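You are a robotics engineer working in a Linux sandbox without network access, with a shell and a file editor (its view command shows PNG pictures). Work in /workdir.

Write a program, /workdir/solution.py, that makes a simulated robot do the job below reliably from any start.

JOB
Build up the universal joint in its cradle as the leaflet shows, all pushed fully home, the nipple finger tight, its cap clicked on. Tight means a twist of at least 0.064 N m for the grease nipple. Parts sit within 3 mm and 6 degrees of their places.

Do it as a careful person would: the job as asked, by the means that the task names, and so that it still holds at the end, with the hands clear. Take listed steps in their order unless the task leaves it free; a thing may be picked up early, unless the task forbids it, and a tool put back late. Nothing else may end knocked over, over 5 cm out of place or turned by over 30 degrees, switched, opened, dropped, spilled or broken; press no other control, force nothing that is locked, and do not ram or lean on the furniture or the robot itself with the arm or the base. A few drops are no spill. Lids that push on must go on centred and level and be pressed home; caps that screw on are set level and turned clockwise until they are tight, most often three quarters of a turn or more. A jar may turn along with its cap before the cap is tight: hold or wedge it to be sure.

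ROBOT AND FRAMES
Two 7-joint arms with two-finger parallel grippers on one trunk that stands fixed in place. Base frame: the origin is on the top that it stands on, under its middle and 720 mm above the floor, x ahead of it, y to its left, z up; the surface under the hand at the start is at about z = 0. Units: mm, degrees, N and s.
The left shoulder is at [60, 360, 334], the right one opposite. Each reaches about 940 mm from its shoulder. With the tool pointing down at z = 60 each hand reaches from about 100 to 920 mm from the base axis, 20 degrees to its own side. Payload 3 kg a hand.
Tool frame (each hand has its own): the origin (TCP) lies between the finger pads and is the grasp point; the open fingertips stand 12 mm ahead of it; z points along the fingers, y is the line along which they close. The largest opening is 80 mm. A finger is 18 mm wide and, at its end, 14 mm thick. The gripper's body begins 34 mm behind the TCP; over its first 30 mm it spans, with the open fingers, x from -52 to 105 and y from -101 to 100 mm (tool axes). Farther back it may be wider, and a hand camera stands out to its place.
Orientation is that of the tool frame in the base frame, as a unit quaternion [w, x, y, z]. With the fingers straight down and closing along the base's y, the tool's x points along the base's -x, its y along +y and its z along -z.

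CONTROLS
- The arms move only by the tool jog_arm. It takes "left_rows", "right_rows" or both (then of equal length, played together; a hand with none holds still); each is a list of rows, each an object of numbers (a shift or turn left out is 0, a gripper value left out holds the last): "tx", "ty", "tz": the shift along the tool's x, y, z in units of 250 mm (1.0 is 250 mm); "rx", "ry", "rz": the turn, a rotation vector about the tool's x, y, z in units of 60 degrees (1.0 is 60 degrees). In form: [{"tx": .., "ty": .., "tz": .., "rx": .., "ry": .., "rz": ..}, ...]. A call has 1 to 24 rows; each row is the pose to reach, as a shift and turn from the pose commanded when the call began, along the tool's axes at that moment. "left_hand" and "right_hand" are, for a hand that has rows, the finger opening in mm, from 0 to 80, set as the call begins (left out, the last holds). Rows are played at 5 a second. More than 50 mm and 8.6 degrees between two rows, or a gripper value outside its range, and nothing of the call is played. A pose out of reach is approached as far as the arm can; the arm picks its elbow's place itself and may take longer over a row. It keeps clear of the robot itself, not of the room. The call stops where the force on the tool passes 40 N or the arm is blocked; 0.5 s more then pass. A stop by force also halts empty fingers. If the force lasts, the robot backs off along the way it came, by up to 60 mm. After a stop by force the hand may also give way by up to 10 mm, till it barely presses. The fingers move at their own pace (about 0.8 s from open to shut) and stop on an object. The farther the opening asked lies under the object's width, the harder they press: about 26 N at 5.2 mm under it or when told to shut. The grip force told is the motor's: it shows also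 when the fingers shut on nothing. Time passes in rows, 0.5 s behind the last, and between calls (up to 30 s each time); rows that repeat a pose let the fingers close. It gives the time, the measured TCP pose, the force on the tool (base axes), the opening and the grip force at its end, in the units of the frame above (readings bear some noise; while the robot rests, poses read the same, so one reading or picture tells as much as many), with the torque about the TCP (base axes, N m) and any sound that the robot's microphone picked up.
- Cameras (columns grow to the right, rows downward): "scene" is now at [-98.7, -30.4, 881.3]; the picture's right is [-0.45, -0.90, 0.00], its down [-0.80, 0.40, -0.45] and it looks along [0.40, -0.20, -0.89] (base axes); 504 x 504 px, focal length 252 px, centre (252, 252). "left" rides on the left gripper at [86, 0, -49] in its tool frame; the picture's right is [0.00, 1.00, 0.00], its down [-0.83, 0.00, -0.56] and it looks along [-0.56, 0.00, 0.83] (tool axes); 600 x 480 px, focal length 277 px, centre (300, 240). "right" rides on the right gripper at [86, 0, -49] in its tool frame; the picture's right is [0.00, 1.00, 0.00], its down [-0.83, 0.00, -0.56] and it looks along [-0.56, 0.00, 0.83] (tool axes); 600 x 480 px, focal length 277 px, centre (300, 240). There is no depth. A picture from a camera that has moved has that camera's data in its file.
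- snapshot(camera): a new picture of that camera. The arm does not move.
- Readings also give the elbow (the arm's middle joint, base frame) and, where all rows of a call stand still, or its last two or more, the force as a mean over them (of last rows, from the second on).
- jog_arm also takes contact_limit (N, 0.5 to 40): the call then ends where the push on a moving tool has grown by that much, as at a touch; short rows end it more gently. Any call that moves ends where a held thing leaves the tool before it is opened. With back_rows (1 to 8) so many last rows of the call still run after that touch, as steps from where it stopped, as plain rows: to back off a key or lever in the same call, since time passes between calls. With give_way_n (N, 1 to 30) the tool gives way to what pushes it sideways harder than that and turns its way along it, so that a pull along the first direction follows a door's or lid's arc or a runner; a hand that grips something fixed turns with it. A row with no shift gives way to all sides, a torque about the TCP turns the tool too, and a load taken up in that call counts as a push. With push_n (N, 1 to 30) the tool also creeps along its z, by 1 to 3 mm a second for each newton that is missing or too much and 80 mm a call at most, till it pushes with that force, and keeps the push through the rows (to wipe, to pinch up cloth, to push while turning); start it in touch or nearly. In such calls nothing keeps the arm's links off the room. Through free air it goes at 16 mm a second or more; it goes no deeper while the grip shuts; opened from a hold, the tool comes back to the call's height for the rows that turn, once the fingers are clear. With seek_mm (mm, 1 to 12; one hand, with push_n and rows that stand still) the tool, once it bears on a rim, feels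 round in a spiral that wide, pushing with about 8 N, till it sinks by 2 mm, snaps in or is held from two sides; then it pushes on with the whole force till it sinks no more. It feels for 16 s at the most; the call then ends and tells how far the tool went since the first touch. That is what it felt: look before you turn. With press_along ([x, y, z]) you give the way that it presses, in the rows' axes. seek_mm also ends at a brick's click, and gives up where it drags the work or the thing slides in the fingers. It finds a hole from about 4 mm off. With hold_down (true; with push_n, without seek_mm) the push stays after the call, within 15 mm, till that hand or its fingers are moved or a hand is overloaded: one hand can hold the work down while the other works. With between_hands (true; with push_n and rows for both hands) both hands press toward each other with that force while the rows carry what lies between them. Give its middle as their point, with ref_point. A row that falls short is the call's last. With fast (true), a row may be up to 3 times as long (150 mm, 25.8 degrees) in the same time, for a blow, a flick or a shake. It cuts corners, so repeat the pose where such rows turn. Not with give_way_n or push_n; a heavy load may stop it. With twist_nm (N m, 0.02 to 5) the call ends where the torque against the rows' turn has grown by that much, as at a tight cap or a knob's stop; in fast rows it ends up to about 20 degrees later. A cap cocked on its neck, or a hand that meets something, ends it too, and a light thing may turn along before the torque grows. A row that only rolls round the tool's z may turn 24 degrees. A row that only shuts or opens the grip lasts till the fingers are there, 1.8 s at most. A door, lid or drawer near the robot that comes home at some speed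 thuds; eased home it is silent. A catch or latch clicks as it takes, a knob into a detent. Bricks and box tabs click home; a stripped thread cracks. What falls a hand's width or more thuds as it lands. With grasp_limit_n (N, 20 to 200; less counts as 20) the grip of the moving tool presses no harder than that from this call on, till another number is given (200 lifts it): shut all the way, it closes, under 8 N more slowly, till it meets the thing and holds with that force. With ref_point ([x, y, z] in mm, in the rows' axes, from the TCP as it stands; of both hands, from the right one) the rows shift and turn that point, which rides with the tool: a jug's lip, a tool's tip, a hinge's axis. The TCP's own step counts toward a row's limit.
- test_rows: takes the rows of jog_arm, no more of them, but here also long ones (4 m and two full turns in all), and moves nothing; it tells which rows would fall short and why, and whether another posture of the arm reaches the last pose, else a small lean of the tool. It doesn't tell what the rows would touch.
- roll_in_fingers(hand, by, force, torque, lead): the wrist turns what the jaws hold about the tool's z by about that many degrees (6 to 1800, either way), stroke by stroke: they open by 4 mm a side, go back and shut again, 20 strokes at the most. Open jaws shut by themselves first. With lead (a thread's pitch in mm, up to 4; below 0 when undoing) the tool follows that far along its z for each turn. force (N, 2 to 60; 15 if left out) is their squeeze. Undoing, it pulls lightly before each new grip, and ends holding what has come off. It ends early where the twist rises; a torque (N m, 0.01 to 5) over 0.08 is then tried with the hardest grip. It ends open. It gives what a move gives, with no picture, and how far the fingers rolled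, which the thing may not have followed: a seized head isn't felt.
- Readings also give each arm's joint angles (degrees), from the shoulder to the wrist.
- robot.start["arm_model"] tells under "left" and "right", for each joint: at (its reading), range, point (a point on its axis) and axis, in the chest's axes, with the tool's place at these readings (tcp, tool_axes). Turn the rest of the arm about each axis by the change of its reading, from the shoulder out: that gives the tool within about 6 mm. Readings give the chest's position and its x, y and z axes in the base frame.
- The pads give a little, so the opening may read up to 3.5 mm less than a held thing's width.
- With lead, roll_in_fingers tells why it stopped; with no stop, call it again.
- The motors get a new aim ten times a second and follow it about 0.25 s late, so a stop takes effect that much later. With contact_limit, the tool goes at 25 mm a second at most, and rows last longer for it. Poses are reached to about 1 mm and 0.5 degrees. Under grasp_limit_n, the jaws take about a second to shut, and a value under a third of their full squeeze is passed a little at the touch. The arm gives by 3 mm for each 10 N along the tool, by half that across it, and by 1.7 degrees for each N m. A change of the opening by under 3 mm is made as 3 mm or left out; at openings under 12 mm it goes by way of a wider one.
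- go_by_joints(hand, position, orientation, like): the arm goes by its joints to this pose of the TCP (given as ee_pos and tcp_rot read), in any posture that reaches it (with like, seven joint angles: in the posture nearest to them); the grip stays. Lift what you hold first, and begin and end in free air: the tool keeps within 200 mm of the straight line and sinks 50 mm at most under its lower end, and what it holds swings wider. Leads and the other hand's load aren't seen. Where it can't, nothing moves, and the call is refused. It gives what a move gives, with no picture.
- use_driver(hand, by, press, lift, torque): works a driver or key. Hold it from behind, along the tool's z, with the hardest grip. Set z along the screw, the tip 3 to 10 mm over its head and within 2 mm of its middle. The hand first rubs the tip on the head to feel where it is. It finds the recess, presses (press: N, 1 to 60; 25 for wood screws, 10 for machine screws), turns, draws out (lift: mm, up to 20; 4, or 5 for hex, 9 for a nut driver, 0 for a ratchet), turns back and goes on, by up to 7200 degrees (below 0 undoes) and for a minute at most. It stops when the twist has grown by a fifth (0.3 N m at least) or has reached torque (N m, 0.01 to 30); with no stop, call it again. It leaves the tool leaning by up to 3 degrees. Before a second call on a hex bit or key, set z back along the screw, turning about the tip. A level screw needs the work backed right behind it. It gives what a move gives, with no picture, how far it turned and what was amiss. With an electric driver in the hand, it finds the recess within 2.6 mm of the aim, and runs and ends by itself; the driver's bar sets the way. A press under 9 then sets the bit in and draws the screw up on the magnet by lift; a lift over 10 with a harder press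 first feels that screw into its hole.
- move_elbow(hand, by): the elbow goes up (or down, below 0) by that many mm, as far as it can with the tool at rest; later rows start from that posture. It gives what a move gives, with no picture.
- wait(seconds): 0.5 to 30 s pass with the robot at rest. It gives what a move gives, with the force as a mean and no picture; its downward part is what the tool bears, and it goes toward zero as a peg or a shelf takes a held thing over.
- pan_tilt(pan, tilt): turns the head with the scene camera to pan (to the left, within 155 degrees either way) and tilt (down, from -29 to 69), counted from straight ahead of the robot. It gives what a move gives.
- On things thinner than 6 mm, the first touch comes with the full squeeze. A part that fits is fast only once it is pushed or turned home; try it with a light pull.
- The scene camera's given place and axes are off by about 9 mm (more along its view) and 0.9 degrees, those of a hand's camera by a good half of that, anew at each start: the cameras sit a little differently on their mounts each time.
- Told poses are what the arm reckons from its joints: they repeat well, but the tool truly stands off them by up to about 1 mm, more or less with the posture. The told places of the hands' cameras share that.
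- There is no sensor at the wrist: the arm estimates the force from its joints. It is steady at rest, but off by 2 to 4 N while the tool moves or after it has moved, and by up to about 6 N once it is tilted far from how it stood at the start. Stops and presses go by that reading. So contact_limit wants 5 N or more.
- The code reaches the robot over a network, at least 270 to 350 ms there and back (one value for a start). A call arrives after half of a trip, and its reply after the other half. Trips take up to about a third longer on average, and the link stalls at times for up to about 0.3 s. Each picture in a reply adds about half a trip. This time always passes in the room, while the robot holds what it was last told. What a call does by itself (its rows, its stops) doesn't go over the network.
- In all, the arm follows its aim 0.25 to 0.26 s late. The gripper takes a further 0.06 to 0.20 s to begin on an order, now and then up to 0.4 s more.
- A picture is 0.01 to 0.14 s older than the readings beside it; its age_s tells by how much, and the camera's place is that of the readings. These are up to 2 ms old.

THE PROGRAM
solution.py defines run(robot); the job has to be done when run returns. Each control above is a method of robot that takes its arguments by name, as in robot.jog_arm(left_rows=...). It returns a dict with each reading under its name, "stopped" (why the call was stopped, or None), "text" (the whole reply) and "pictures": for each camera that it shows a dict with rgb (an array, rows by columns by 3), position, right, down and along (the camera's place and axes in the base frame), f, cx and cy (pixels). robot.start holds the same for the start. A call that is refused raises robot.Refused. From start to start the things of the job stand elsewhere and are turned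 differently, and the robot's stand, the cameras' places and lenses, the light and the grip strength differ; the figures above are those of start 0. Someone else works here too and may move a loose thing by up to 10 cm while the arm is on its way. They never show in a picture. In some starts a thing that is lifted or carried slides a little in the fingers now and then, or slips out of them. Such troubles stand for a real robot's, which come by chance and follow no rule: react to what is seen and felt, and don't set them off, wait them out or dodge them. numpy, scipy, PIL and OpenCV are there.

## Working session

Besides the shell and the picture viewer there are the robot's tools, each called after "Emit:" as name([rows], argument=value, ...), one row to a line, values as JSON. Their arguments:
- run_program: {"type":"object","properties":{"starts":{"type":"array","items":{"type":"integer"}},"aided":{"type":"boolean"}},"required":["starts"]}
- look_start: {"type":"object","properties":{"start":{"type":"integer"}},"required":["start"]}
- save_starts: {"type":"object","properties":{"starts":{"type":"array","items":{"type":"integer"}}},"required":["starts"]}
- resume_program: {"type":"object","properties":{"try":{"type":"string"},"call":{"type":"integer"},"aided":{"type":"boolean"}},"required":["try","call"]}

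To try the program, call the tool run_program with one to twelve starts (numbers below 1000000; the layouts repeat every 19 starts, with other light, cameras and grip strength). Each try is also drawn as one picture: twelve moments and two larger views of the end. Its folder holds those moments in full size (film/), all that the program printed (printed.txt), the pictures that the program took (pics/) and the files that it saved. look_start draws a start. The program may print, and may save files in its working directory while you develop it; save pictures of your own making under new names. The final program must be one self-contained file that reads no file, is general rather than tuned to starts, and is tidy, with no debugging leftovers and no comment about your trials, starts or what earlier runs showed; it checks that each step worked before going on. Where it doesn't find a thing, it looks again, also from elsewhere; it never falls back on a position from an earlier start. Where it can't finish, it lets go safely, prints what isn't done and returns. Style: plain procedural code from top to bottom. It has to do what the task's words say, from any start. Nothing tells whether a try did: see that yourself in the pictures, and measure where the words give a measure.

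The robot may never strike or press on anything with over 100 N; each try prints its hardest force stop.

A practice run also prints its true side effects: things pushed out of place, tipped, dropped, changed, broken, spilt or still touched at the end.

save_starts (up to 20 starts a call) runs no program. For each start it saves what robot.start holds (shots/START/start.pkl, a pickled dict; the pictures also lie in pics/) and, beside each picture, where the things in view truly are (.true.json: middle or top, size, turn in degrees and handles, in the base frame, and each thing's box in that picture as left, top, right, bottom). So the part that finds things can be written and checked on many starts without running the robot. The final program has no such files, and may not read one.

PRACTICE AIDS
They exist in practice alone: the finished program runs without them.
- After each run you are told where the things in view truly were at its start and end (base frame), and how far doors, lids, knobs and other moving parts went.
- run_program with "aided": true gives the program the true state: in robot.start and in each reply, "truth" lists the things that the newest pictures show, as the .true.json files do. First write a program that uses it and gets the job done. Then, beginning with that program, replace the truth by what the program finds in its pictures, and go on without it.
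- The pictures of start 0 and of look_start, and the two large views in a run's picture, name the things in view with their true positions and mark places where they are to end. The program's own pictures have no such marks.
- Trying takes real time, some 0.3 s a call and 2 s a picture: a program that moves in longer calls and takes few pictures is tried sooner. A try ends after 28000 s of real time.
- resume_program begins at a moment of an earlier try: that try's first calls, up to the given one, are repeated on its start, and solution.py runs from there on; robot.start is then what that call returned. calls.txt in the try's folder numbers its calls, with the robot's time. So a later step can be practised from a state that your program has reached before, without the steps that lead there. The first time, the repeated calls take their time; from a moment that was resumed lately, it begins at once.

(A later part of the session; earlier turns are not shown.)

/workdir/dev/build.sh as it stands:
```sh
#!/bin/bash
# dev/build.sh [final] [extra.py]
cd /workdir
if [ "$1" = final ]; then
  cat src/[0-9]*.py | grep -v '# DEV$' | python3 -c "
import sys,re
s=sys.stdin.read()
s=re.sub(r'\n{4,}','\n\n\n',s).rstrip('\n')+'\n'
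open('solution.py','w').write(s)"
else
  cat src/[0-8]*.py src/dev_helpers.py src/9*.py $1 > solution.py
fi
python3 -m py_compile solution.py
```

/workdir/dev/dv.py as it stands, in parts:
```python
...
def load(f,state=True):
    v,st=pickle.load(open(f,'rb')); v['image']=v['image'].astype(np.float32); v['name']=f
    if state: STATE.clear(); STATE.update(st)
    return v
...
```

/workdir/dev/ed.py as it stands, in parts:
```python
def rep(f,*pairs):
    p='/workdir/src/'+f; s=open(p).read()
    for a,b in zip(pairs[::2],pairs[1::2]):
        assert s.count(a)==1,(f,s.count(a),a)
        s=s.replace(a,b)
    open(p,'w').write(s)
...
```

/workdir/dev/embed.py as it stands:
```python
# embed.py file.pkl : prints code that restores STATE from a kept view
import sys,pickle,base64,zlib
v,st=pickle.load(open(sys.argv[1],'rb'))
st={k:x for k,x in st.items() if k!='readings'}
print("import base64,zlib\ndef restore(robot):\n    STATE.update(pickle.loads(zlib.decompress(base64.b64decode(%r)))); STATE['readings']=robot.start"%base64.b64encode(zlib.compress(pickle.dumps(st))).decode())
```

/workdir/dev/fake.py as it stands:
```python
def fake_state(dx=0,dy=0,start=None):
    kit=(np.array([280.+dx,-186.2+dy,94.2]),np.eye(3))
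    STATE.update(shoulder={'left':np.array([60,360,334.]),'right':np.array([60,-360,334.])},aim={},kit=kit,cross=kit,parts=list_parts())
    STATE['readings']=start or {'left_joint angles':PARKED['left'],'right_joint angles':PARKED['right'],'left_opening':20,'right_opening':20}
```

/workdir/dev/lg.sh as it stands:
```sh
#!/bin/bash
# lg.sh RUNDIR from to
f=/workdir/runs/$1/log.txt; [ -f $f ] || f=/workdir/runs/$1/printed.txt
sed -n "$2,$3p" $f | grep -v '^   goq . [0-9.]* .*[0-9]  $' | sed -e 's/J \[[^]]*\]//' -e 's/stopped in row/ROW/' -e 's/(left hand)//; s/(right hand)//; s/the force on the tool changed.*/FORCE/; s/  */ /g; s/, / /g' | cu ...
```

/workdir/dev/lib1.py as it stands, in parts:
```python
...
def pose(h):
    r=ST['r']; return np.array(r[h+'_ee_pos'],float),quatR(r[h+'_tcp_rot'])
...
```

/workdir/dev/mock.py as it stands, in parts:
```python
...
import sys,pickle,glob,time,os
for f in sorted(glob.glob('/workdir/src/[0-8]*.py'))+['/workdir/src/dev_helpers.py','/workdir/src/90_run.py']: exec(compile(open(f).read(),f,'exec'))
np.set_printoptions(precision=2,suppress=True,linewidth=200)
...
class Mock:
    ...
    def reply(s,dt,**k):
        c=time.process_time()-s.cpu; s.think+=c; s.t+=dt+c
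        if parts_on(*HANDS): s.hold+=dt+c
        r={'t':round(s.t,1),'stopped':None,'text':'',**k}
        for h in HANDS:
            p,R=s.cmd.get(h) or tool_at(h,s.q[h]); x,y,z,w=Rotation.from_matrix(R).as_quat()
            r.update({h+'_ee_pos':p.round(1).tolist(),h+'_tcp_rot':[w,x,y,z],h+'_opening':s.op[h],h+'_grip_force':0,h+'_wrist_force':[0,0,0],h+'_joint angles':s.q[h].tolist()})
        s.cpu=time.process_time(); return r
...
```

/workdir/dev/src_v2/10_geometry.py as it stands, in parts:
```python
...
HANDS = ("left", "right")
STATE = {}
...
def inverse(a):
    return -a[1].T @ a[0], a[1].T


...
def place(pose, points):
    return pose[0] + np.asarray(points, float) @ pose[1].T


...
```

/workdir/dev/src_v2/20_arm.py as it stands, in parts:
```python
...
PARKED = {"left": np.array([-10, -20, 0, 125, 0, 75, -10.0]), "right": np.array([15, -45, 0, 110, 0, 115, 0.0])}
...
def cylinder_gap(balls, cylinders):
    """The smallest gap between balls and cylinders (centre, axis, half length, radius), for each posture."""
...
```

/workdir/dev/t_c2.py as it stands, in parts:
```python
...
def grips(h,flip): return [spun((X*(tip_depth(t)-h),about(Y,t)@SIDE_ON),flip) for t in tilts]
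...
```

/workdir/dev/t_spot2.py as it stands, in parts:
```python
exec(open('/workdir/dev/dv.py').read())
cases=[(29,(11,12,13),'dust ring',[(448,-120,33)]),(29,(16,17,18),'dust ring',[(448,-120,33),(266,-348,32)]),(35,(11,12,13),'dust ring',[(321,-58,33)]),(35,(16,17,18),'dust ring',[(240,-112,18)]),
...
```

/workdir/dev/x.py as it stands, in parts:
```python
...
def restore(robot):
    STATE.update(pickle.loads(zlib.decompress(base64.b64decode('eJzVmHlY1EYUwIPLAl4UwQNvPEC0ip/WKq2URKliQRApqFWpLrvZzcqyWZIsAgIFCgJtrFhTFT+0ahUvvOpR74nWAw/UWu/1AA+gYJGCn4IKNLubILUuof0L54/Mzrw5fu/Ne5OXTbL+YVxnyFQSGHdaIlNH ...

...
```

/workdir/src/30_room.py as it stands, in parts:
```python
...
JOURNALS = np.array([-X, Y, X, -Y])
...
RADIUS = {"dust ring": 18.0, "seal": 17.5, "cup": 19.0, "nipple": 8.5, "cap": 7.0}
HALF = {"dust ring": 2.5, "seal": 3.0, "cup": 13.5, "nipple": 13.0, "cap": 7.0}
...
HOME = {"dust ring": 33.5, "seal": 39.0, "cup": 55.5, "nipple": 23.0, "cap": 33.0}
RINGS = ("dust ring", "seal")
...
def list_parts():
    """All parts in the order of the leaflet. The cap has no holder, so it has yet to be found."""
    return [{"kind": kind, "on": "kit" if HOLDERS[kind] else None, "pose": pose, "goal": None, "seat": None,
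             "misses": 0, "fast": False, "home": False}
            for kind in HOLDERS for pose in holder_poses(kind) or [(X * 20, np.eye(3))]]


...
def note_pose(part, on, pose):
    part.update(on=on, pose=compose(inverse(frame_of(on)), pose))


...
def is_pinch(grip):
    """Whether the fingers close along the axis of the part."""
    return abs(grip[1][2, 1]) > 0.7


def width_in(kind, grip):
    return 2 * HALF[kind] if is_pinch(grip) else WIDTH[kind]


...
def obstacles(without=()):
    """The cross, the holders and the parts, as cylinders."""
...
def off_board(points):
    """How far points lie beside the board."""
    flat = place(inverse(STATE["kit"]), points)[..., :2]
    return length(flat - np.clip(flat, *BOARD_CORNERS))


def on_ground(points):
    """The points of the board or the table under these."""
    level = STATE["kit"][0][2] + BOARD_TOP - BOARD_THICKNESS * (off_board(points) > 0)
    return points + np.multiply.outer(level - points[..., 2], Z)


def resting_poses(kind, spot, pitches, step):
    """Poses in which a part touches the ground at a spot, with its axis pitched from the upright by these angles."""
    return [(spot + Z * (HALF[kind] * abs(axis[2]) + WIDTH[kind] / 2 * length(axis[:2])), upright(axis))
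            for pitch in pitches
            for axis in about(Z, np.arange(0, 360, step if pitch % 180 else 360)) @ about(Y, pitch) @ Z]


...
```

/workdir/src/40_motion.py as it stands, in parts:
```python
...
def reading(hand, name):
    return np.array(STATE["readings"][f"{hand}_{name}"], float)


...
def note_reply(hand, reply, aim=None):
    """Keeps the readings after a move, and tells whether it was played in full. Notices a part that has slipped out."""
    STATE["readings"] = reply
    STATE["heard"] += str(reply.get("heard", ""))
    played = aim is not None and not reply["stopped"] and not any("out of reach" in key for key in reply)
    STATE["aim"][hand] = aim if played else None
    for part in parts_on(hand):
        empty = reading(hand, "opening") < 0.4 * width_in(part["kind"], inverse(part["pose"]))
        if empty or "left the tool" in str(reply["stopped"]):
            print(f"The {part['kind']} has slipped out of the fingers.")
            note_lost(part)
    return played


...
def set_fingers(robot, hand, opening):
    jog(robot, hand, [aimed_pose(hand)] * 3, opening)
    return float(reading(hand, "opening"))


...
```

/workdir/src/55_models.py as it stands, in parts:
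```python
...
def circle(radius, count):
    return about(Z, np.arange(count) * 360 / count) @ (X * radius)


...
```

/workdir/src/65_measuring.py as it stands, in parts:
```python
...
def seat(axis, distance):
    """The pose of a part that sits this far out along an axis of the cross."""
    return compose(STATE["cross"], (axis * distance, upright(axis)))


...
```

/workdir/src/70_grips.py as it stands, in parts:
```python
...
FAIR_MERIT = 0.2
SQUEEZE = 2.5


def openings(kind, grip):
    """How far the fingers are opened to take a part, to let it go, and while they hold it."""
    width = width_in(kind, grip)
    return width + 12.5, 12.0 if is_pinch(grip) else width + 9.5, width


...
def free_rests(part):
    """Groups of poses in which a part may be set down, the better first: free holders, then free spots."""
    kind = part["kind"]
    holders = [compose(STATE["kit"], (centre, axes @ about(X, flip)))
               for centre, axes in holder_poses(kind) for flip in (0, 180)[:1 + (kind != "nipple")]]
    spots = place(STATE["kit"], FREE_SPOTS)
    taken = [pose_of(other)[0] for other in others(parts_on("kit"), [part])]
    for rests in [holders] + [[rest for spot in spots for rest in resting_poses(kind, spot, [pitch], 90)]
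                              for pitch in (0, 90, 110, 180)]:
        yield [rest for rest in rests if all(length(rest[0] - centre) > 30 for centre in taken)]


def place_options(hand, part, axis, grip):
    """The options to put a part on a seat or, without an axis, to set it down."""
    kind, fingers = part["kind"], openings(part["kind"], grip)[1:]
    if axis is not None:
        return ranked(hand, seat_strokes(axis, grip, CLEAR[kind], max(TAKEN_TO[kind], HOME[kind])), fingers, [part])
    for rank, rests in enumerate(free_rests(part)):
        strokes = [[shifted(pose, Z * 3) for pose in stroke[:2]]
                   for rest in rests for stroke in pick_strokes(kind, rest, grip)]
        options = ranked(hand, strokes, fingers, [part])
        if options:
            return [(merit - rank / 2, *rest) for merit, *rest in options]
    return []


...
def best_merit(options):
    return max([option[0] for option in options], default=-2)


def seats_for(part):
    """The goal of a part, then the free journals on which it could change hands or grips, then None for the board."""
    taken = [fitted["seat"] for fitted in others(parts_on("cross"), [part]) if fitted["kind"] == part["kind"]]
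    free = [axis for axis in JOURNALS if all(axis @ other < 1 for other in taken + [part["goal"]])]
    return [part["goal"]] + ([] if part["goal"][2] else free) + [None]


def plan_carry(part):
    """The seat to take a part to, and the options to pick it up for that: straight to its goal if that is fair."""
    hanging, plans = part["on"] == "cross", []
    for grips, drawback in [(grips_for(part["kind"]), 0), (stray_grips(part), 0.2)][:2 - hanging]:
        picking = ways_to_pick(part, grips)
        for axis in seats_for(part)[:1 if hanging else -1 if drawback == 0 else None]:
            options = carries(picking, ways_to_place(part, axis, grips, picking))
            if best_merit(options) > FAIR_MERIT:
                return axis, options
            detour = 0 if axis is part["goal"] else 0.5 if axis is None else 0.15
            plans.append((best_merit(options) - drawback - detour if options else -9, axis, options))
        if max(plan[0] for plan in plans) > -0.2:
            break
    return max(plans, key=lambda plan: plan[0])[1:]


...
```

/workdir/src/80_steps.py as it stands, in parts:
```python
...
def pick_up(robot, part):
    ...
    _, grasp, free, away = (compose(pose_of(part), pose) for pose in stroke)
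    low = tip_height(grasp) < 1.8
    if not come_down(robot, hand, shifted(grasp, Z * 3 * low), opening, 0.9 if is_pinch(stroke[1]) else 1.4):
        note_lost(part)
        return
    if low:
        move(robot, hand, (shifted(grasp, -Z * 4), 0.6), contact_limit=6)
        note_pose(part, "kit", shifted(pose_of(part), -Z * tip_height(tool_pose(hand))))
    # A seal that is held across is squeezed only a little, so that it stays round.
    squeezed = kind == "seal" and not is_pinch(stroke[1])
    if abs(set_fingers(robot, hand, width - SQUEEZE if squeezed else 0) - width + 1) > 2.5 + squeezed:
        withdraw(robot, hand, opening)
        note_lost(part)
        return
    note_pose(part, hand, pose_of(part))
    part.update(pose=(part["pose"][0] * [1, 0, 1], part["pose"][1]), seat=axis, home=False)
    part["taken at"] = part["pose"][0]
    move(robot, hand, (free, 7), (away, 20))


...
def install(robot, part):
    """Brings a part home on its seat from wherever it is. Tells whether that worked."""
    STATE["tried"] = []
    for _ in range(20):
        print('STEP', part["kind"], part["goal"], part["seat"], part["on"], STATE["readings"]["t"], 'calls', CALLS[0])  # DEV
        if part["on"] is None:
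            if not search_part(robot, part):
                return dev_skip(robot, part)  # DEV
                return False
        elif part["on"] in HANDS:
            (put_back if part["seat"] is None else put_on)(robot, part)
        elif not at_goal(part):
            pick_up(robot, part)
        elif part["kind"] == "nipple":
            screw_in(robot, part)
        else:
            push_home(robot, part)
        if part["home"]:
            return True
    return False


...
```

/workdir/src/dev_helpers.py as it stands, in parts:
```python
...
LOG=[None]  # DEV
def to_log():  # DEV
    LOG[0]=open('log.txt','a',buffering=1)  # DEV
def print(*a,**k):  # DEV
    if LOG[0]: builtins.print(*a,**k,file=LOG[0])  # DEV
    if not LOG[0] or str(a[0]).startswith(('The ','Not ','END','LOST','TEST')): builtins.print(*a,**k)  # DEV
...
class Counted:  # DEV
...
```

View /workdir/m1.png

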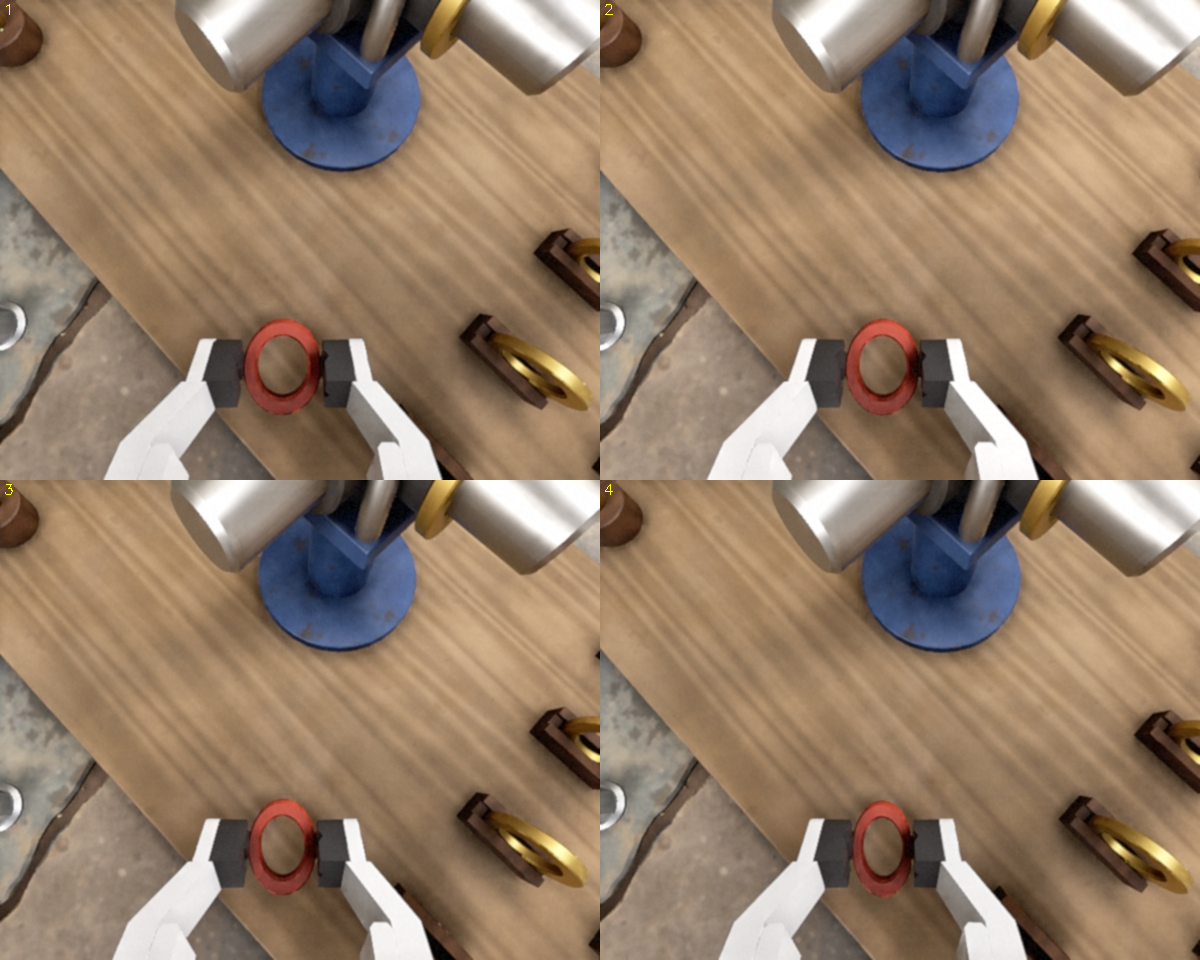

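```bash
cd /workdir; cat dev/ed.py; python3 - <<'EOF'
exec(open('/workdir/dev/ed.py').read())
rep('70_grips','''SQUEEZE = 2.5


def openings(kind, grip):
    """How far the fingers are opened to take a part, to let it go, and while they hold it."""
    width = width_in(kind, grip)
    return width + 12.5, 12.0 if is_pinch(grip) else width + 9.5, width
''','''

def squashes(kind, grip):
    """A seal that is held across goes oval, so it can be carried that way but not fitted."""
    return kind == "seal" and not is_pinch(grip)


def openings(kind, grip):
    """How far the fingers are opened to take a part, to let it go, and while they hold it."""
    width = width_in(kind, grip)
    return width + 12.5, 12.0 if is_pinch(grip) else width + 9.5, width - 11 * squashes(kind, grip)
''')
rep('70_grips','''                              for pitch in (0, 90, 110, 180)]:''','''                              for pitch in ((90, 0) if kind in RINGS else (0, 90, 110, 180))]:''')
rep('70_grips','''        for axis in seats_for(part)[:1 if hanging else -1 if drawback == 0 else None]:
''','''        seats = seats_for(part)[:1 if hanging else None if drawback else -1]
        for axis in [None] if squashes(part["kind"], grips[0]) else seats:
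''')
rep('80_steps','''    # A seal that is held across is squeezed only a little, so that it stays round.
    squeezed = kind == "seal" and not is_pinch(stroke[1])
    if abs(set_fingers(robot, hand, width - SQUEEZE if squeezed else 0) - width + 1) > 2.5 + squeezed:
''','''    if abs(set_fingers(robot, hand, width * squashes(kind, stroke[1])) - width + 0.7) > 2.7:
''')
rep('40_motion','''        empty = reading(hand, "opening") < 0.4 * width_in(part["kind"], inverse(part["pose"]))
        if empty or "left the tool" in str(reply["stopped"]):''','''        shut = reading(hand, "opening") < 0.4 * width_in(part["kind"], inverse(part["pose"]))
        if shut or reading(hand, "grip_force") < 1 or "left the tool" in str(reply["stopped"]):''')
EOF
python3 dev/embed.py runs/026_start19/v025.pkl > dev/x.py; cat >> dev/x.py <<'EOF'

def run(robot):
    robot = Counted(robot); restore(robot); to_log(); ROUNDS[0] = 7
    part = STATE["parts"][4]
    STATE["aim"] = {}
    print('TEST', install(robot, part))
EOF
python3 - <<'EOF'
exec(open('/workdir/dev/ed.py').read())
rep('80_steps','''    for _ in range(20):
        print('STEP',''','''    for _ in range(20):
        if _ >= ROUNDS[0] or STATE["readings"]["t"] > ROUNDS[1]: return False  # DEV
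        print('STEP',''')
open('/workdir/src/dev_helpers.py','a').write("ROUNDS=[20, 4000]  # DEV\n")
EOF
dev/build.sh dev/x.py
```

```text
def rep(f,*pairs):
    p='/workdir/src/'+f; s=open(p).read()
    for a,b in zip(pairs[::2],pairs[1::2]):
        assert s.count(a)==1,(f,s.count(a),a)
        s=s.replace(a,b)
    open(p,'w').write(s)
def cut(f,start,end,new):
    p='/workdir/src/'+f; s=open(p).read()
    assert s.count(start)==1,(f,s.count(start),start)
    i=s.index(start); j=s.index(end,i+1) if end else len(s)
    open(p,'w').write(s[:i]+new+s[j:])Traceback (most recent call last):
  File "<stdin>", line 2, in <module>
  File "<string>", line 2, in rep
FileNotFoundError: [Errno 2] No such file or directory: '/workdir/src/70_grips'
Traceback (most recent call last):
  File "<stdin>", line 2, in <module>
  File "<string>", line 2, in rep
FileNotFoundError: [Errno 2] No such file or directory: '/workdir/src/80_steps'
```

Emit:
resume_program(try="026_start19", call=119, aided=true)

```text
start 19: the program crashed; ended at 240 s after 0 calls; force stops 0; side effects: none; picture: runs/028_start19/film.png
truly, at the start (base frame, mm): dust ring middle [205.0, -37.0, 33.0], turned -90.0 degrees; rubber seal middle [205.0, 43.0, 33.0], turned -90.0 degrees; needle cup middle [215.0, -335.0, 34.0], turned -90.0 degrees; rubber seal middle [263.0, 43.0, 33.0], turned -90.0 degrees; needle cup middle [215.0, -415.0, 34.0], turned -90.0 degrees; dust ring middle [321.0, -37.0, 33.0], turned -90.0 degrees; rubber seal middle [321.0, 43.0, 33.0], turned -90.0 degrees; needle cup middle [300.0, -335.0, 34.0], turned -90.0 degrees; dust ring middle [379.0, -37.0, 33.0], turned -90.0 degrees; needle cup middle [300.0, -415.0, 34.0], turned -90.0 degrees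; grease nipple middle [385.0, -336.0, 33.0], turned -90.0 degrees; dust cap middle [422.0, -434.0, 22.0], turned 57.0 degrees; leaflet middle [773.0, 29.0, 133.0], turned -94.0 degrees; lorry joint cross middle [280.0, -186.0, 94.0], turned -90.0 degrees; pebble middle [605.0, 34.0, 4.0], turned -71.0 degrees; pebble middle [600.0, -27.0, 5.0], turned 53.0 degrees
truly, at the end (base frame, mm): dust ring middle [205.0, -37.0, 33.0], turned -90.0 degrees; rubber seal middle [205.0, 43.0, 33.0], turned -90.0 degrees; needle cup middle [215.0, -335.0, 34.0], turned -90.0 degrees; dust ring middle [263.0, -37.0, 33.0], turned -90.0 degrees; rubber seal middle [263.0, 43.0, 33.0], turned -90.0 degrees; needle cup middle [215.0, -415.0, 34.0], turned -90.0 degrees; dust ring middle [321.0, -37.0, 33.0], turned -90.0 degrees; rubber seal middle [321.0, 43.0, 33.0], turned -90.0 degrees; needle cup middle [300.0, -335.0, 34.0], turned -90.0 degrees; dust ring middle [280.0, -153.0, 94.0], turned 0.0 degrees; rubber seal middle [393.0, -113.0, 18.0], turned 40.0 degrees; needle cup middle [300.0, -415.0, 34.0], turned -90.0 degrees; grease nipple middle [385.0, -336.0, 33.0], turned -90.0 degrees; dust cap middle [422.0, -434.0, 22.0], turned 57.0 degrees; flange nut middle [492.0, -225.0, 7.0], turned 0.0 degrees; joint board middle [300.0, -186.0, 50.0], turned -90.0 degrees
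Traceback (most recent call last):
  File "solution.py", line 1821, in run
    robot = Counted(robot); restore(robot); to_log(); ROUNDS[0] = 7
                                                      ^^^^^^
NameError: name 'ROUNDS' is not defined
```

```bash
cd /workdir; sed -i "s|p='/workdir/src/'+f;|p='/workdir/src/'+f+('' if f.endswith('.py') else '.py');|" dev/ed.py; python3 - <<'EOF'
exec(open('/workdir/dev/ed.py').read())
rep('70_grips','''SQUEEZE = 2.5


def openings(kind, grip):
    """How far the fingers are opened to take a part, to let it go, and while they hold it."""
    width = width_in(kind, grip)
    return width + 12.5, 12.0 if is_pinch(grip) else width + 9.5, width
''','''

def squashes(kind, grip):
    """A seal that is held across goes oval, so it can be carried that way but not fitted."""
    return kind == "seal" and not is_pinch(grip)


def openings(kind, grip):
    """How far the fingers are opened to take a part, to let it go, and while they hold it."""
    width = width_in(kind, grip)
    return width + 12.5, 12.0 if is_pinch(grip) else width + 9.5, width - 11 * squashes(kind, grip)
''')
rep('70_grips','''                              for pitch in (0, 90, 110, 180)]:''','''                              for pitch in ((90, 0) if kind in RINGS else (0, 90, 110, 180))]:''')
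rep('70_grips','''        for axis in seats_for(part)[:1 if hanging else -1 if drawback == 0 else None]:
''','''        seats = seats_for(part)[:1 if hanging else None if drawback else -1]
        for axis in [None] if squashes(part["kind"], grips[0]) else seats:
''')
rep('80_steps','''    # A seal that is held across is squeezed only a little, so that it stays round.
    squeezed = kind == "seal" and not is_pinch(stroke[1])
    if abs(set_fingers(robot, hand, width - SQUEEZE if squeezed else 0) - width + 1) > 2.5 + squeezed:
''','''    if abs(set_fingers(robot, hand, width * squashes(kind, stroke[1])) - width + 0.7) > 2.7:
''')
rep('40_motion','''        empty = reading(hand, "opening") < 0.4 * width_in(part["kind"], inverse(part["pose"]))
        if empty or "left the tool" in str(reply["stopped"]):''','''        shut = reading(hand, "opening") < 0.4 * width_in(part["kind"], inverse(part["pose"]))
        if shut or reading(hand, "grip_force") < 1 or "left the tool" in str(reply["stopped"]):''')
rep('80_steps','''    for _ in range(20):
        print('STEP',''','''    for _ in range(20):
        if _ >= ROUNDS[0] or STATE["readings"]["t"] > ROUNDS[1]: return False  # DEV
        print('STEP',''')
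open('/workdir/src/dev_helpers.py','a').write("ROUNDS=[20, 4000]  # DEV\n")
EOF
dev/build.sh dev/x.py && echo ok
```

```text
ok
```

Emit:
resume_program(try="026_start19", call=119, aided=true)

```text
start 19: the program ran to its end; ended at 396 s after 62 calls; force stops 0; side effects: uj seal3 is still touched; picture: runs/029_start19/film.png
truly, at the start (base frame, mm): dust ring middle [205.0, -37.0, 33.0], turned -90.0 degrees; rubber seal middle [205.0, 43.0, 33.0], turned -90.0 degrees; needle cup middle [215.0, -335.0, 34.0], turned -90.0 degrees; rubber seal middle [263.0, 43.0, 33.0], turned -90.0 degrees; needle cup middle [215.0, -415.0, 34.0], turned -90.0 degrees; dust ring middle [321.0, -37.0, 33.0], turned -90.0 degrees; rubber seal middle [321.0, 43.0, 33.0], turned -90.0 degrees; needle cup middle [300.0, -335.0, 34.0], turned -90.0 degrees; dust ring middle [379.0, -37.0, 33.0], turned -90.0 degrees; needle cup middle [300.0, -415.0, 34.0], turned -90.0 degrees; grease nipple middle [385.0, -336.0, 33.0], turned -90.0 degrees; dust cap middle [422.0, -434.0, 22.0], turned 57.0 degrees; leaflet middle [773.0, 29.0, 133.0], turned -94.0 degrees; lorry joint cross middle [280.0, -186.0, 94.0], turned -90.0 degrees; pebble middle [605.0, 34.0, 4.0], turned -71.0 degrees; pebble middle [600.0, -27.0, 5.0], turned 53.0 degrees
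truly, at the end (base frame, mm): dust ring middle [205.0, -37.0, 33.0], turned -90.0 degrees; rubber seal middle [205.0, 43.0, 33.0], turned -90.0 degrees; needle cup middle [215.0, -335.0, 34.0], turned -90.0 degrees; dust ring middle [263.0, -37.0, 33.0], turned -90.0 degrees; rubber seal middle [263.0, 43.0, 33.0], turned -90.0 degrees; needle cup middle [215.0, -415.0, 34.0], turned -90.0 degrees; dust ring middle [321.0, -37.0, 33.0], turned -90.0 degrees; rubber seal middle [321.0, 43.0, 33.0], turned -90.0 degrees; needle cup middle [300.0, -335.0, 34.0], turned -90.0 degrees; dust ring middle [280.0, -153.0, 94.0], turned 0.0 degrees; rubber seal middle [389.0, -126.0, 94.0], turned 40.0 degrees; needle cup middle [300.0, -415.0, 34.0], turned -90.0 degrees; dust cap middle [422.0, -434.0, 22.0], turned 58.0 degrees; lorry joint cross middle [280.0, -186.0, 94.0], turned -90.0 degrees; joint board middle [300.0, -186.0, 50.0], turned -90.0 degrees; flange nut middle [492.0, -225.0, 7.0], turned 0.0 degrees
TEST False
```

```bash
cd /workdir; dev/lg.sh $(ls runs | tail -1) 1 120 170
```

```text
STEP seal [0. 1. 0.] [0. 1. 0.] kit 239.8 calls 0
 plan None 135 0.18
 begin left merit 0.13 at [ 393.7 -112.7 28.4] z [-0. 0. -1.] x [ 0.26 0.97 -0. ]
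 resting v1 seal [ 393.89 -111.94 18.39] [ 0.39 1.32 -0.2 ] [ 0. -0.01 1. ] support 0.70 contrast 0.94
 jog l 251.6 [394.1 -111.5 31.3] e [0.0 -0.1 0.1 0.2] F [0.4 0.9 -0.1] op 47.9 0.1 
 jog l 254.4 [394.1 -112.0 28.0] e [0.0 -0.6 3.8 0.2] F [0.5 1.3 0.1] op 47.9 0.0 ROW 10 : FORCE
 jog l 256.2 [394.1 -112.0 28.1] e [0.0 0.0 0.1 0.0] F [0.7 1.2 -0.5] op 24.8 2.6 
 jog l 258.2 [393.9 -111.7 102.6] e [-0.6 0.4 -0.6 0.3] F [0.7 0.4 0.7] op 24.8 3.1 
STEP seal [0. 1. 0.] None left 258.2 calls 8
 begin left merit -0.04 at [ 391.1 -126.8 31.7] z [-0. -0. -1.] x [ 0.5 0.87 -0. ]
 jog l 263.4 [391.0 -127.1 42.9] e [-0.1 -0.3 0.2 0.3] F [-0.8 0.9 0.4] op 24.8 2.7 
 jog l 269.1 [390.7 -127.0 28.2] e [-0.4 -0.2 -0.5 0.3] F [0.5 0.2 0.4] op 24.8 2.9 
 jog l 271.9 [390.8 -126.7 89.3] e [-0.5 0.1 0.6 0.3] F [0.0 0.1 -1.1] op 44.6 0.0 
STEP seal [0. 1. 0.] None None 271.9 calls 13
 begin left merit 0.92 at [ 222.8 -144.4 297.4] z [ 0.48 -0.28 -0.83] x [ 0.72 -0.41 0.56]
 kit [ 281.39 -185.29 94.62] [-0. -0.01 -0.11] [0.83]
 begin left merit 0.92 at [ 389.5 -182.6 129.2] z [ 0.48 0.28 -0.83] x [0.72 0.41 0.56]
 jog l 287.4 [389.2 -183.1 129.2] e [-0.3 -0.5 0.0 0.2] F [-1.8 0.3 1.1] op 79.9 0.1 
 jog l 290.1 [336.2 -86.3 129.0] e [-0.3 -0.1 -0.2 0.2] F [-1.8 -0.9 0.5] op 79.9 0.1 
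 loose seal [ 390.2 -127.1 18.2] [ 0.08 -0.12 0.99]
 support 0.64 contrast 0.96
 support 0.71 contrast 0.96
 examined [ 392. -126. 26.] [3 4] True [('rubber seal' [389.0 -129.0 18.0] 25.0 0)]
STEP seal [0. 1. 0.] None kit 290.1 calls 23
 plan None 118 -0.04
 begin left merit -0.11 at [ 388. -131. 30.4] z [-0.15 -0.25 -0.96] x [ 0.48 0.83 -0.29]
 resting v5 seal [ 389.99 -127.89 18.16] [-0.22 -0.8 -0.05] [ 0.07 -0.1 0.99] support 0.54 contrast 0.97
 jog l 313.5 [387.4 -131.9 33.3] e [-0.4 -0.3 -0.1 0.3] F [1.0 1.2 -0.3] op 47.9 0.0 
 jog l 316.6 [387.5 -132.4 29.5] e [-0.3 -0.8 3.1 0.3] F [1.0 0.5 0.0] op 47.9 0.0 ROW 11 : FORCE
 jog l 318.4 [387.6 -132.5 29.8] e [0.1 -0.1 0.3 0.0] F [1.4 0.0 0.5] op 24.8 3.2 
 jog l 320.6 [396.4 -115.7 102.8] e [0.3 1.2 -0.0 0.5] F [0.9 0.3 -0.8] op 24.4 3.3 
STEP seal [0. 1. 0.] None left 320.6 calls 32
 begin left merit -0.20 at [ 388.9 -129.6 33.3] z [ 0.01 -0.37 -0.93] x [ 0.29 0.89 -0.35]
 jog l 326.2 [388.5 -129.5 44.8] e [-0.4 0.1 0.5 0.1] F [-0.1 0.4 -1.2] op 24.4 2.7 
 jog l 331.9 [388.2 -129.5 32.8] e [-0.7 0.1 2.5 0.3] F [-2.9 0.8 5.4] op 24.8 3.9 
 jog l 335.8 [387.7 -107.8 85.9] e [-0.5 -0.1 -0.3 0.1] F [0.8 0.0 -1.1] op 44.6 0.0 
STEP seal [0. 1. 0.] None None 335.8 calls 37
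 begin right merit 0.97 at [ 312.9 -126.4 300.8] z [-0.28 -0.48 -0.83] x [-0.41 -0.72 0.56]
 kit [ 280.48 -185.74 94.65] [ 0.01 -0.01 -0.19] [0.8]
 begin right merit 0.96 at [ 507.2 -154.5 132.6] z [-0.56 0. -0.83] x [-0.83 0. 0.56]
 jog r 358.7 [507.4 -154.2 132.9] e [0.2 0.3 0.3 0.1] F [0.1 -0.3 -0.9] op 79.9 0.0 
 jog r 361.4 [453.7 -57.6 133.0] e [-0.7 0.4 0.4 0.1] F [0.4 1.2 -0.7] op 79.9 0.1 
 loose seal [ 390.8 -126.5 17.2] [-0.02 -0.04 1. ]
 support 0.67 contrast 0.92
 support 0.71 contrast 0.96
 examined [ 391. -126. 26.] [7 8] True [('rubber seal' [390.0 -126.0 18.0] 38.0 0)]
STEP seal [0. 1. 0.] None kit 361.4 calls 52
 plan None 140 0.18
 begin right merit 0.18 at [ 391.4 -126.5 28.4] z [-0. 0. -1.] x [ 1. -0. 0.]
 resting v9 seal [ 392.55 -125.88 18.42] [ 1.71 0.64 -0.23] [-0.01 -0. 1. ] support 0.68 contrast 0.93
 jog r 389.0 [393.1 -125.7 31.1] e [0.1 0.2 -0.1 0.0] F [0.7 -0.4 0.1] op 47.9 0.1 
 jog r 391.8 [393.1 -125.8 27.3] e [0.1 0.1 3.1 0.0] F [0.8 0.9 1.2] op 47.9 0.1 ROW 10 : FORCE
 jog r 393.6 [393.1 -125.8 27.2] e [0.0 0.0 -0.1 0.0] F [0.6 0.6 0.5] op 24.8 2.6 
 jog r 395.6 [392.1 -126.4 102.8] e [-0.2 -0.1 -0.4 0.0] F [0.6 1.4 -0.1] op 24.8 3.0 
TEST False
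```

```bash
cd /workdir; python3 - <<'EOF'
exec(open('/workdir/dev/ed.py').read())
rep('70_grips','''                              for pitch in ((90, 0) if kind in RINGS else (0, 90, 110, 180))]:''','''                              for pitch in (0, 90)[kind not in ("nipple", "cap"):]]:''')
rep('70_grips','''            return [(merit - rank / 2, *rest) for merit, *rest in options]''','''            return [(merit - 1.5 * rank, *rest) for merit, *rest in options]''')
EOF
dev/build.sh; cat dev/dv.py; cat dev/mock.py
```

```text
import sys,pickle,glob,time,os
for f in sorted(glob.glob('/workdir/src/[0-8]*.py'))+['/workdir/src/dev_helpers.py','/workdir/dev/fake.py']: exec(compile(open(f).read(),f,'exec'))
np.set_printoptions(precision=2,suppress=True,linewidth=200)
def old_view(f,h):
    p,r,t=pickle.load(open(f,'rb')); STATE['readings']=r; v=view_of(h,p); v['name']=f; return v
def start_offsets(s):
    st=pickle.load(open(f'/workdir/shots/{s}/start.pkl','rb')); STATE['readings']=st
    STATE['told offset']={h:compose(told_camera(st['pictures'][h]),inverse(NOMINAL_MOUNT))[0]-reading(h,'ee_pos') for h in HANDS}
    STATE['mount']={h:NOMINAL_MOUNT for h in HANDS};STATE['mount']['scene']=(np.zeros(3),np.eye(3)); return st
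def load(f,state=True):
    v,st=pickle.load(open(f,'rb')); v['image']=v['image'].astype(np.float32); v['name']=f
    if state: STATE.clear(); STATE.update(st)
    return v
def draw(v,*sets,sc=3,box=None,size=None,gam=.7,text=None):
    im=(255*(np.clip(v['image'],0,255)[:,:,::-1]/255.)**gam).astype(np.uint8)
    U=[project(v,P) for P in sets if len(P)]
    if box is None and size and U:
        c=(U[0].min(0)+U[0].max(0))/2; r=max((U[0].max(0)-U[0].min(0)).max()/2*1.25,25); box=[c[0]-r,c[1]-r,c[0]+r,c[1]+r]
    if box is None: box=[0,0,600,480]
    if size: sc=size/(box[2]-box[0])
    M=np.array([[sc,0,-box[0]*sc],[0,sc,-box[1]*sc]]); im=cv2.warpAffine(im,M,(round((box[2]-box[0])*sc),round((box[3]-box[1])*sc)),flags=cv2.INTER_CUBIC)
    for u,c in zip(U,((0,255,0),(255,0,255),(255,255,0))):
        for x,y in (u-box[:2])*sc: cv2.circle(im,(int(x*8),int(y*8)),7,c,-1,cv2.LINE_AA,3)
    cv2.putText(im,text or os.path.basename(v.get('name',''))[:-4],(3,12),0,.45,(0,255,255),1)
    return im
def sheet(ims,cols,name='/workdir/m1.png'):
    H=max(i.shape[0] for i in ims);W=max(i.shape[1] for i in ims); M=np.zeros(((len(ims)+cols-1)//cols*H,cols*W,3),np.uint8)
    for k,i in enumerate(ims): M[k//cols*H:k//cols*H+i.shape[0],k%cols*W:k%cols*W+i.shape[1]]=i
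    cv2.imwrite(name,M)
# mock.py dx dy [capx capy] : runs the planning with a kinematic stand-in and no pictures
import sys,pickle,glob,time,os
for f in sorted(glob.glob('/workdir/src/[0-8]*.py'))+['/workdir/src/dev_helpers.py','/workdir/src/90_run.py']: exec(compile(open(f).read(),f,'exec'))
np.set_printoptions(precision=2,suppress=True,linewidth=200)
A=[float(a) for a in sys.argv[1:] if a!='v']; VERBOSE[0]='v' in sys.argv
KIT=(np.array([280.+A[0],-186.2+A[1],94.2]),np.eye(3)); CAP=np.array(A[2:4] or [67,-38.])
class Mock:
    class Refused(Exception): pass
    def __init__(s):
        s.start=pickle.load(open('/workdir/shots/0/start.pkl','rb')); s.t=0; s.cpu=time.process_time(); s.think=0; s.hold=0
        s.q={h:np.array(s.start[h+'_joint angles']) for h in HANDS}; s.op={h:80. for h in HANDS}; s.cmd={}
    def reply(s,dt,**k):
        c=time.process_time()-s.cpu; s.think+=c; s.t+=dt+c
        if parts_on(*HANDS): s.hold+=dt+c
        r={'t':round(s.t,1),'stopped':None,'text':'',**k}
        for h in HANDS:
            p,R=s.cmd.get(h) or tool_at(h,s.q[h]); x,y,z,w=Rotation.from_matrix(R).as_quat()
            r.update({h+'_ee_pos':p.round(1).tolist(),h+'_tcp_rot':[w,x,y,z],h+'_opening':s.op[h],h+'_grip_force':0,h+'_wrist_force':[0,0,0],h+'_joint angles':s.q[h].tolist()})
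        s.cpu=time.process_time(); return r
    def go_by_joints(s,hand,position,orientation,like):
        d=abs(np.array(like)-s.q[hand]).max(); s.q[hand]=np.array(like); s.cmd[hand]=None; return s.reply(1.2+d/45)
    def test_rows(s,**k): s.t+=.35; return {'text':'ok'}
    def jog_arm(s,**k):
        t0=time.process_time()
        h='left' if 'left_rows' in k else 'right'; rows=k[h+'_rows']; assert 1<=len(rows)<=24
        base=s.cmd.get(h) or tool_at(h,s.q[h]); last=base; dt=.9
        for r in rows:
            p=compose(base,(np.array([r['tx'],r['ty'],r['tz']])*250,turn(np.array([r['rx'],r['ry'],r['rz']])*60)))
            d=length(p[0]-last[0]); assert d<=50 and length(turn_vector(p[1]@last[1].T))<=8.6; last=p
            dt+=max(.2,d/25 if 'contact_limit' in k else 0)
        Q=postures(h,last)
        if len(Q): s.q[h]=Q[length(Q-s.q[h]).argmin()]
        else: print('OUT OF REACH',last[0])
        s.cmd[h]=last; o=k.get(h+'_hand'); extra={}
        if o is not None:
            near=[p for p in parts_on('kit','cross') if length(pose_of(p)[0]-last[0])<30 and not p['home']]
            s.op[h]=max(o,WIDTH[near[0]['kind']]-.7) if near else o
        if k.get('contact_limit')==16: extra['heard']='snap'
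        s.cpu+=time.process_time()-t0
        return s.reply(dt,**extra)
    def roll_in_fingers(s,hand,**k):
        s.cmd[hand]=shifted(s.cmd[hand],-Z*2.5); return s.reply(90,stopped='torque asked')
R=Mock()
def take_view(robot,camera): R.t+=.5; PICS[0]+=1; return {'camera':camera}
PICS=[0]
def find_kit(robot):
    STATE['kit']=STATE['cross']=KIT; STATE['level']=94.2
    for hand in HANDS[::-1]:
        centre, own_side = STATE["cross"][0], -Y @ MIRROR[hand]
        targets = [(centre + own_side * 70, 350), (centre, 250), (centre + X * 45, 200), (centre - own_side * 35, 185)]
        assert look_from_above(robot, [hand], targets, (80, 55, 20, 70))
    return [1]
def spot_cap(v):
    p=KIT[0]+np.r_[CAP,BOARD_TOP+7]; p[2]-=15*(off_board(p)>0); return [(1,(p,np.eye(3)))]
def measure_cross(v): return True
def measure_kit(v): pass
def find_cross_again(robot,hands): return look_from_above(robot, hands, [(STATE['cross'][0], 300)])[0]
def measure_resting(v,p): return True
def measure_held(v,p,c=()): return True
def measure_seated(v,p,lo,hi):
    note_pose(p,'cross',seat(p['seat'],max(distance_out(pose_of(p),p['seat']),HOME[p['kind']]))); return True
run(R); print('think',R.think,'hold',R.hold,'pics',PICS[0])
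```

```bash
cd /workdir; cat > dev/t_cover.py <<'EOF'
# t_cover.py kind n seed : random stray poses -> is there a plan?
exec(open('/workdir/dev/dv.py').read())
kind=sys.argv[1]; n=int(sys.argv[2]); rng=np.random.default_rng(int(sys.argv[3]))
load('/workdir/runs/026_start19/v025.pkl'); LOG[0]=open('/dev/null','w')
for h in HANDS: STATE['readings'][h+'_joint angles']=PARKED[h].tolist()
LAY=[(0,0),(50,0),(0,-50),(50,-50),(36,-72),(50,-100),(36,-122)]
K=list(HOME); res=[]
for it in range(n):
    dx,dy=LAY[rng.integers(7)]
    STATE['kit']=STATE['cross']=(np.array([280.+dx,-186.2+dy,94.2]),np.eye(3)); STATE['parts']=list_parts()
    j=rng.integers(4)
    for k in K[:K.index(kind)+1]:
        ps=[p for p in STATE['parts'] if p['kind']==k]
        order=rng.permutation(len(ps))
        for i,(o,ax) in enumerate(zip(order,JOURNALS if len(ps)>1 else [Z])):
            p=ps[o]; p['goal']=ax
            if k==kind and (i==j or len(ps)==1): part=p; break
            p['seat']=ax; p['home']=True; note_pose(p,'cross',seat(ax,HOME[k]))
    pitch=float(sys.argv[4]) if len(sys.argv)>4 else {'dust ring':0,'seal':0,'cup':rng.choice([0,90,180]),'nipple':rng.choice([80,100]),'cap':rng.choice([0,90,180])}[kind]
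    while True:
        xy=rng.uniform([-150,-260],[200,260])
        poses=resting_poses(kind,on_ground(place(STATE['kit'],[*xy,0])),[pitch],5); pose=poses[rng.integers(len(poses))]
        balls=(place(pose,circle(max(RADIUS[kind]-HALF[kind],0),8))[None],np.full(8,min(HALF[kind],RADIUS[kind])))
        ob=off_board(pose[0])
        if cylinder_gap(balls,obstacles([part]))[0]>0 and (ob==0 or ob>RADIUS[kind]): break
    note_pose(part,'kit',pose); t=time.time()
    axis,options=plan_carry(part)
    how='NONE' if not options else 'goal' if axis is part['goal'] else 'down' if axis is None else 'relay'
    res.append(how)
    builtins.print(kind,(dx,dy),xy.round(),'pitch',pitch,'ax',pose[1][:,2].round(1),'goal',part['goal'],how,len(options),round(best_merit(options),2),'t',round(time.time()-t,1),flush=True)
builtins.print({h:res.count(h) for h in set(res)})
EOF
(timeout 560 python3 dev/t_cover.py seal 24 1 > /tmp/c1.txt 2>&1 &  timeout 560 python3 dev/t_cover.py "dust ring" 24 2 > /tmp/c2.txt 2>&1; wait); cat /tmp/c1.txt /tmp/c2.txt
```

```text
seal (50, -50) [140. -47.] pitch 0 ax [0. 0. 1.] goal [1. 0. 0.] NONE 0 -2 t 2.3
seal (36, -72) [-103.  -50.] pitch 0 ax [0. 0. 1.] goal [1. 0. 0.] NONE 0 -2 t 0.8
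seal (50, -100) [193. 240.] pitch 0 ax [0. 0. 1.] goal [-0. -1. -0.] NONE 0 -2 t 0.5
seal (0, 0) [-109.   64.] pitch 0 ax [0. 0. 1.] goal [1. 0. 0.] NONE 0 -2 t 1.9
seal (50, -50) [ 74. 183.] pitch 0 ax [0. 0. 1.] goal [0. 1. 0.] NONE 0 -2 t 1.6
seal (50, 0) [137.  95.] pitch 0 ax [0. 0. 1.] goal [1. 0. 0.] NONE 0 -2 t 2.9
seal (50, 0) [151. 196.] pitch 0 ax [0. 0. 1.] goal [-0. -1. -0.] NONE 0 -2 t 2.6
seal (50, -100) [ 187. -182.] pitch 0 ax [0. 0. 1.] goal [0. 1. 0.] NONE 0 -2 t 0.7
seal (50, -100) [139. 200.] pitch 0 ax [0. 0. 1.] goal [-1. -0. -0.] NONE 0 -2 t 1.6
seal (0, 0) [ 139. -174.] pitch 0 ax [0. 0. 1.] goal [1. 0. 0.] NONE 0 -2 t 1.5
seal (0, 0) [-148. -124.] pitch 0 ax [0. 0. 1.] goal [-1. -0. -0.] NONE 0 -2 t 0.5
seal (50, -50) [  1. 191.] pitch 0 ax [0. 0. 1.] goal [0. 1. 0.] NONE 0 -2 t 0.6
seal (0, -50) [117. 103.] pitch 0 ax [0. 0. 1.] goal [1. 0. 0.] NONE 0 -2 t 2.2
seal (50, -100) [104. -70.] pitch 0 ax [0. 0. 1.] goal [-1. -0. -0.] NONE 0 -2 t 1.2
seal (50, -100) [-40. -97.] pitch 0 ax [0. 0. 1.] goal [0. 1. 0.] NONE 0 -2 t 0.3
seal (36, -122) [91.  0.] pitch 0 ax [0. 0. 1.] goal [1. 0. 0.] NONE 0 -2 t 0.8
seal (50, -50) [-47. 140.] pitch 0 ax [0. 0. 1.] goal [-1. -0. -0.] NONE 0 -2 t 0.7
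seal (50, -100) [ 146. -195.] pitch 0 ax [0. 0. 1.] goal [-0. -1. -0.] NONE 0 -2 t 2.0
seal (36, -122) [191.  65.] pitch 0 ax [0. 0. 1.] goal [1. 0. 0.] NONE 0 -2 t 1.0
seal (0, -50) [115. -73.] pitch 0 ax [0. 0. 1.] goal [-0. -1. -0.] NONE 0 -2 t 1.2
seal (36, -122) [ 71. -71.] pitch 0 ax [0. 0. 1.] goal [1. 0. 0.] NONE 0 -2 t 0.6
seal (36, -122) [-72.  32.] pitch 0 ax [0. 0. 1.] goal [-0. -1. -0.] NONE 0 -2 t 0.7
seal (0, 0) [  61. -110.] pitch 0 ax [0. 0. 1.] goal [-1. -0. -0.] NONE 0 -2 t 0.4
seal (0, -50) [35. 58.] pitch 0 ax [0. 0. 1.] goal [-0. -1. -0.] NONE 0 -2 t 0.6
{'NONE': 24}
dust ring (50, -100) [80. 32.] pitch 0 ax [0. 0. 1.] goal [0. 1. 0.] goal 55 0.7 t 0.8
dust ring (36, -72) [ 72. 243.] pitch 0 ax [0. 0. 1.] goal [0. 1. 0.] NONE 0 -2 t 0.2
dust ring (0, -50) [121. -95.] pitch 0 ax [0. 0. 1.] goal [-0. -1. -0.] goal 23 0.17 t 2.3
dust ring (0, -50) [-113. -155.] pitch 0 ax [0. 0. 1.] goal [-0. -1. -0.] NONE 0 -2 t 1.1
dust ring (50, -50) [ 58. 188.] pitch 0 ax [0. 0. 1.] goal [-0. -1. -0.] goal 12 0.61 t 1.0
dust ring (50, 0) [ 24. 100.] pitch 0 ax [0. 0. 1.] goal [0. 1. 0.] goal 38 0.69 t 0.9
dust ring (36, -72) [ 10. 207.] pitch 0 ax [0. 0. 1.] goal [0. 1. 0.] NONE 0 -2 t 0.5
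dust ring (0, -50) [118. -48.] pitch 0 ax [0. 0. 1.] goal [-0. -1. -0.] goal 30 0.16 t 1.4
dust ring (0, -50) [-111. -250.] pitch 0 ax [0. 0. 1.] goal [-1. -0. -0.] NONE 0 -2 t 0.6
dust ring (50, -100) [67.  2.] pitch 0 ax [0. 0. 1.] goal [-0. -1. -0.] goal 29 0.65 t 0.6
dust ring (50, -50) [ 188. -142.] pitch 0 ax [0. 0. 1.] goal [-0. -1. -0.] goal 9 -0.36 t 0.8
dust ring (50, -50) [-146. -106.] pitch 0 ax [0. 0. 1.] goal [-1. -0. -0.] NONE 0 -2 t 0.4
dust ring (0, -50) [194. -28.] pitch 0 ax [0. 0. 1.] goal [0. 1. 0.] goal 20 0.6 t 1.2
dust ring (0, 0) [   4. -103.] pitch 0 ax [0. 0. 1.] goal [0. 1. 0.] NONE 0 -2 t 0.3
dust ring (0, -50) [10. 88.] pitch 0 ax [0. 0. 1.] goal [0. 1. 0.] goal 12 0.54 t 0.4
dust ring (36, -122) [192.  60.] pitch 0 ax [0. 0. 1.] goal [-0. -1. -0.] goal 10 -0.06 t 1.1
dust ring (36, -122) [138.  24.] pitch 0 ax [0. 0. 1.] goal [-1. -0. -0.] relay 60 0.66 t 1.7
dust ring (36, -72) [ 189. -237.] pitch 0 ax [0. 0. 1.] goal [-0. -1. -0.] goal 10 -0.37 t 0.8
dust ring (0, -50) [  42. -110.] pitch 0 ax [0. 0. 1.] goal [-0. -1. -0.] NONE 0 -2 t 0.3
dust ring (50, -50) [-60. -18.] pitch 0 ax [0. 0. 1.] goal [-1. -0. -0.] NONE 0 -2 t 0.3
dust ring (50, 0) [-64.  73.] pitch 0 ax [0. 0. 1.] goal [1. 0. 0.] goal 25 0.59 t 0.8
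dust ring (36, -122) [56. 66.] pitch 0 ax [0. 0. 1.] goal [1. 0. 0.] goal 45 0.74 t 0.7
dust ring (50, -50) [186. 109.] pitch 0 ax [0. 0. 1.] goal [0. 1. 0.] goal 12 0.57 t 0.7
dust ring (0, 0) [  -2. -106.] pitch 0 ax [0. 0. 1.] goal [1. 0. 0.] NONE 0 -2 t 0.2
{'NONE': 9, 'goal': 14, 'relay': 1}
```

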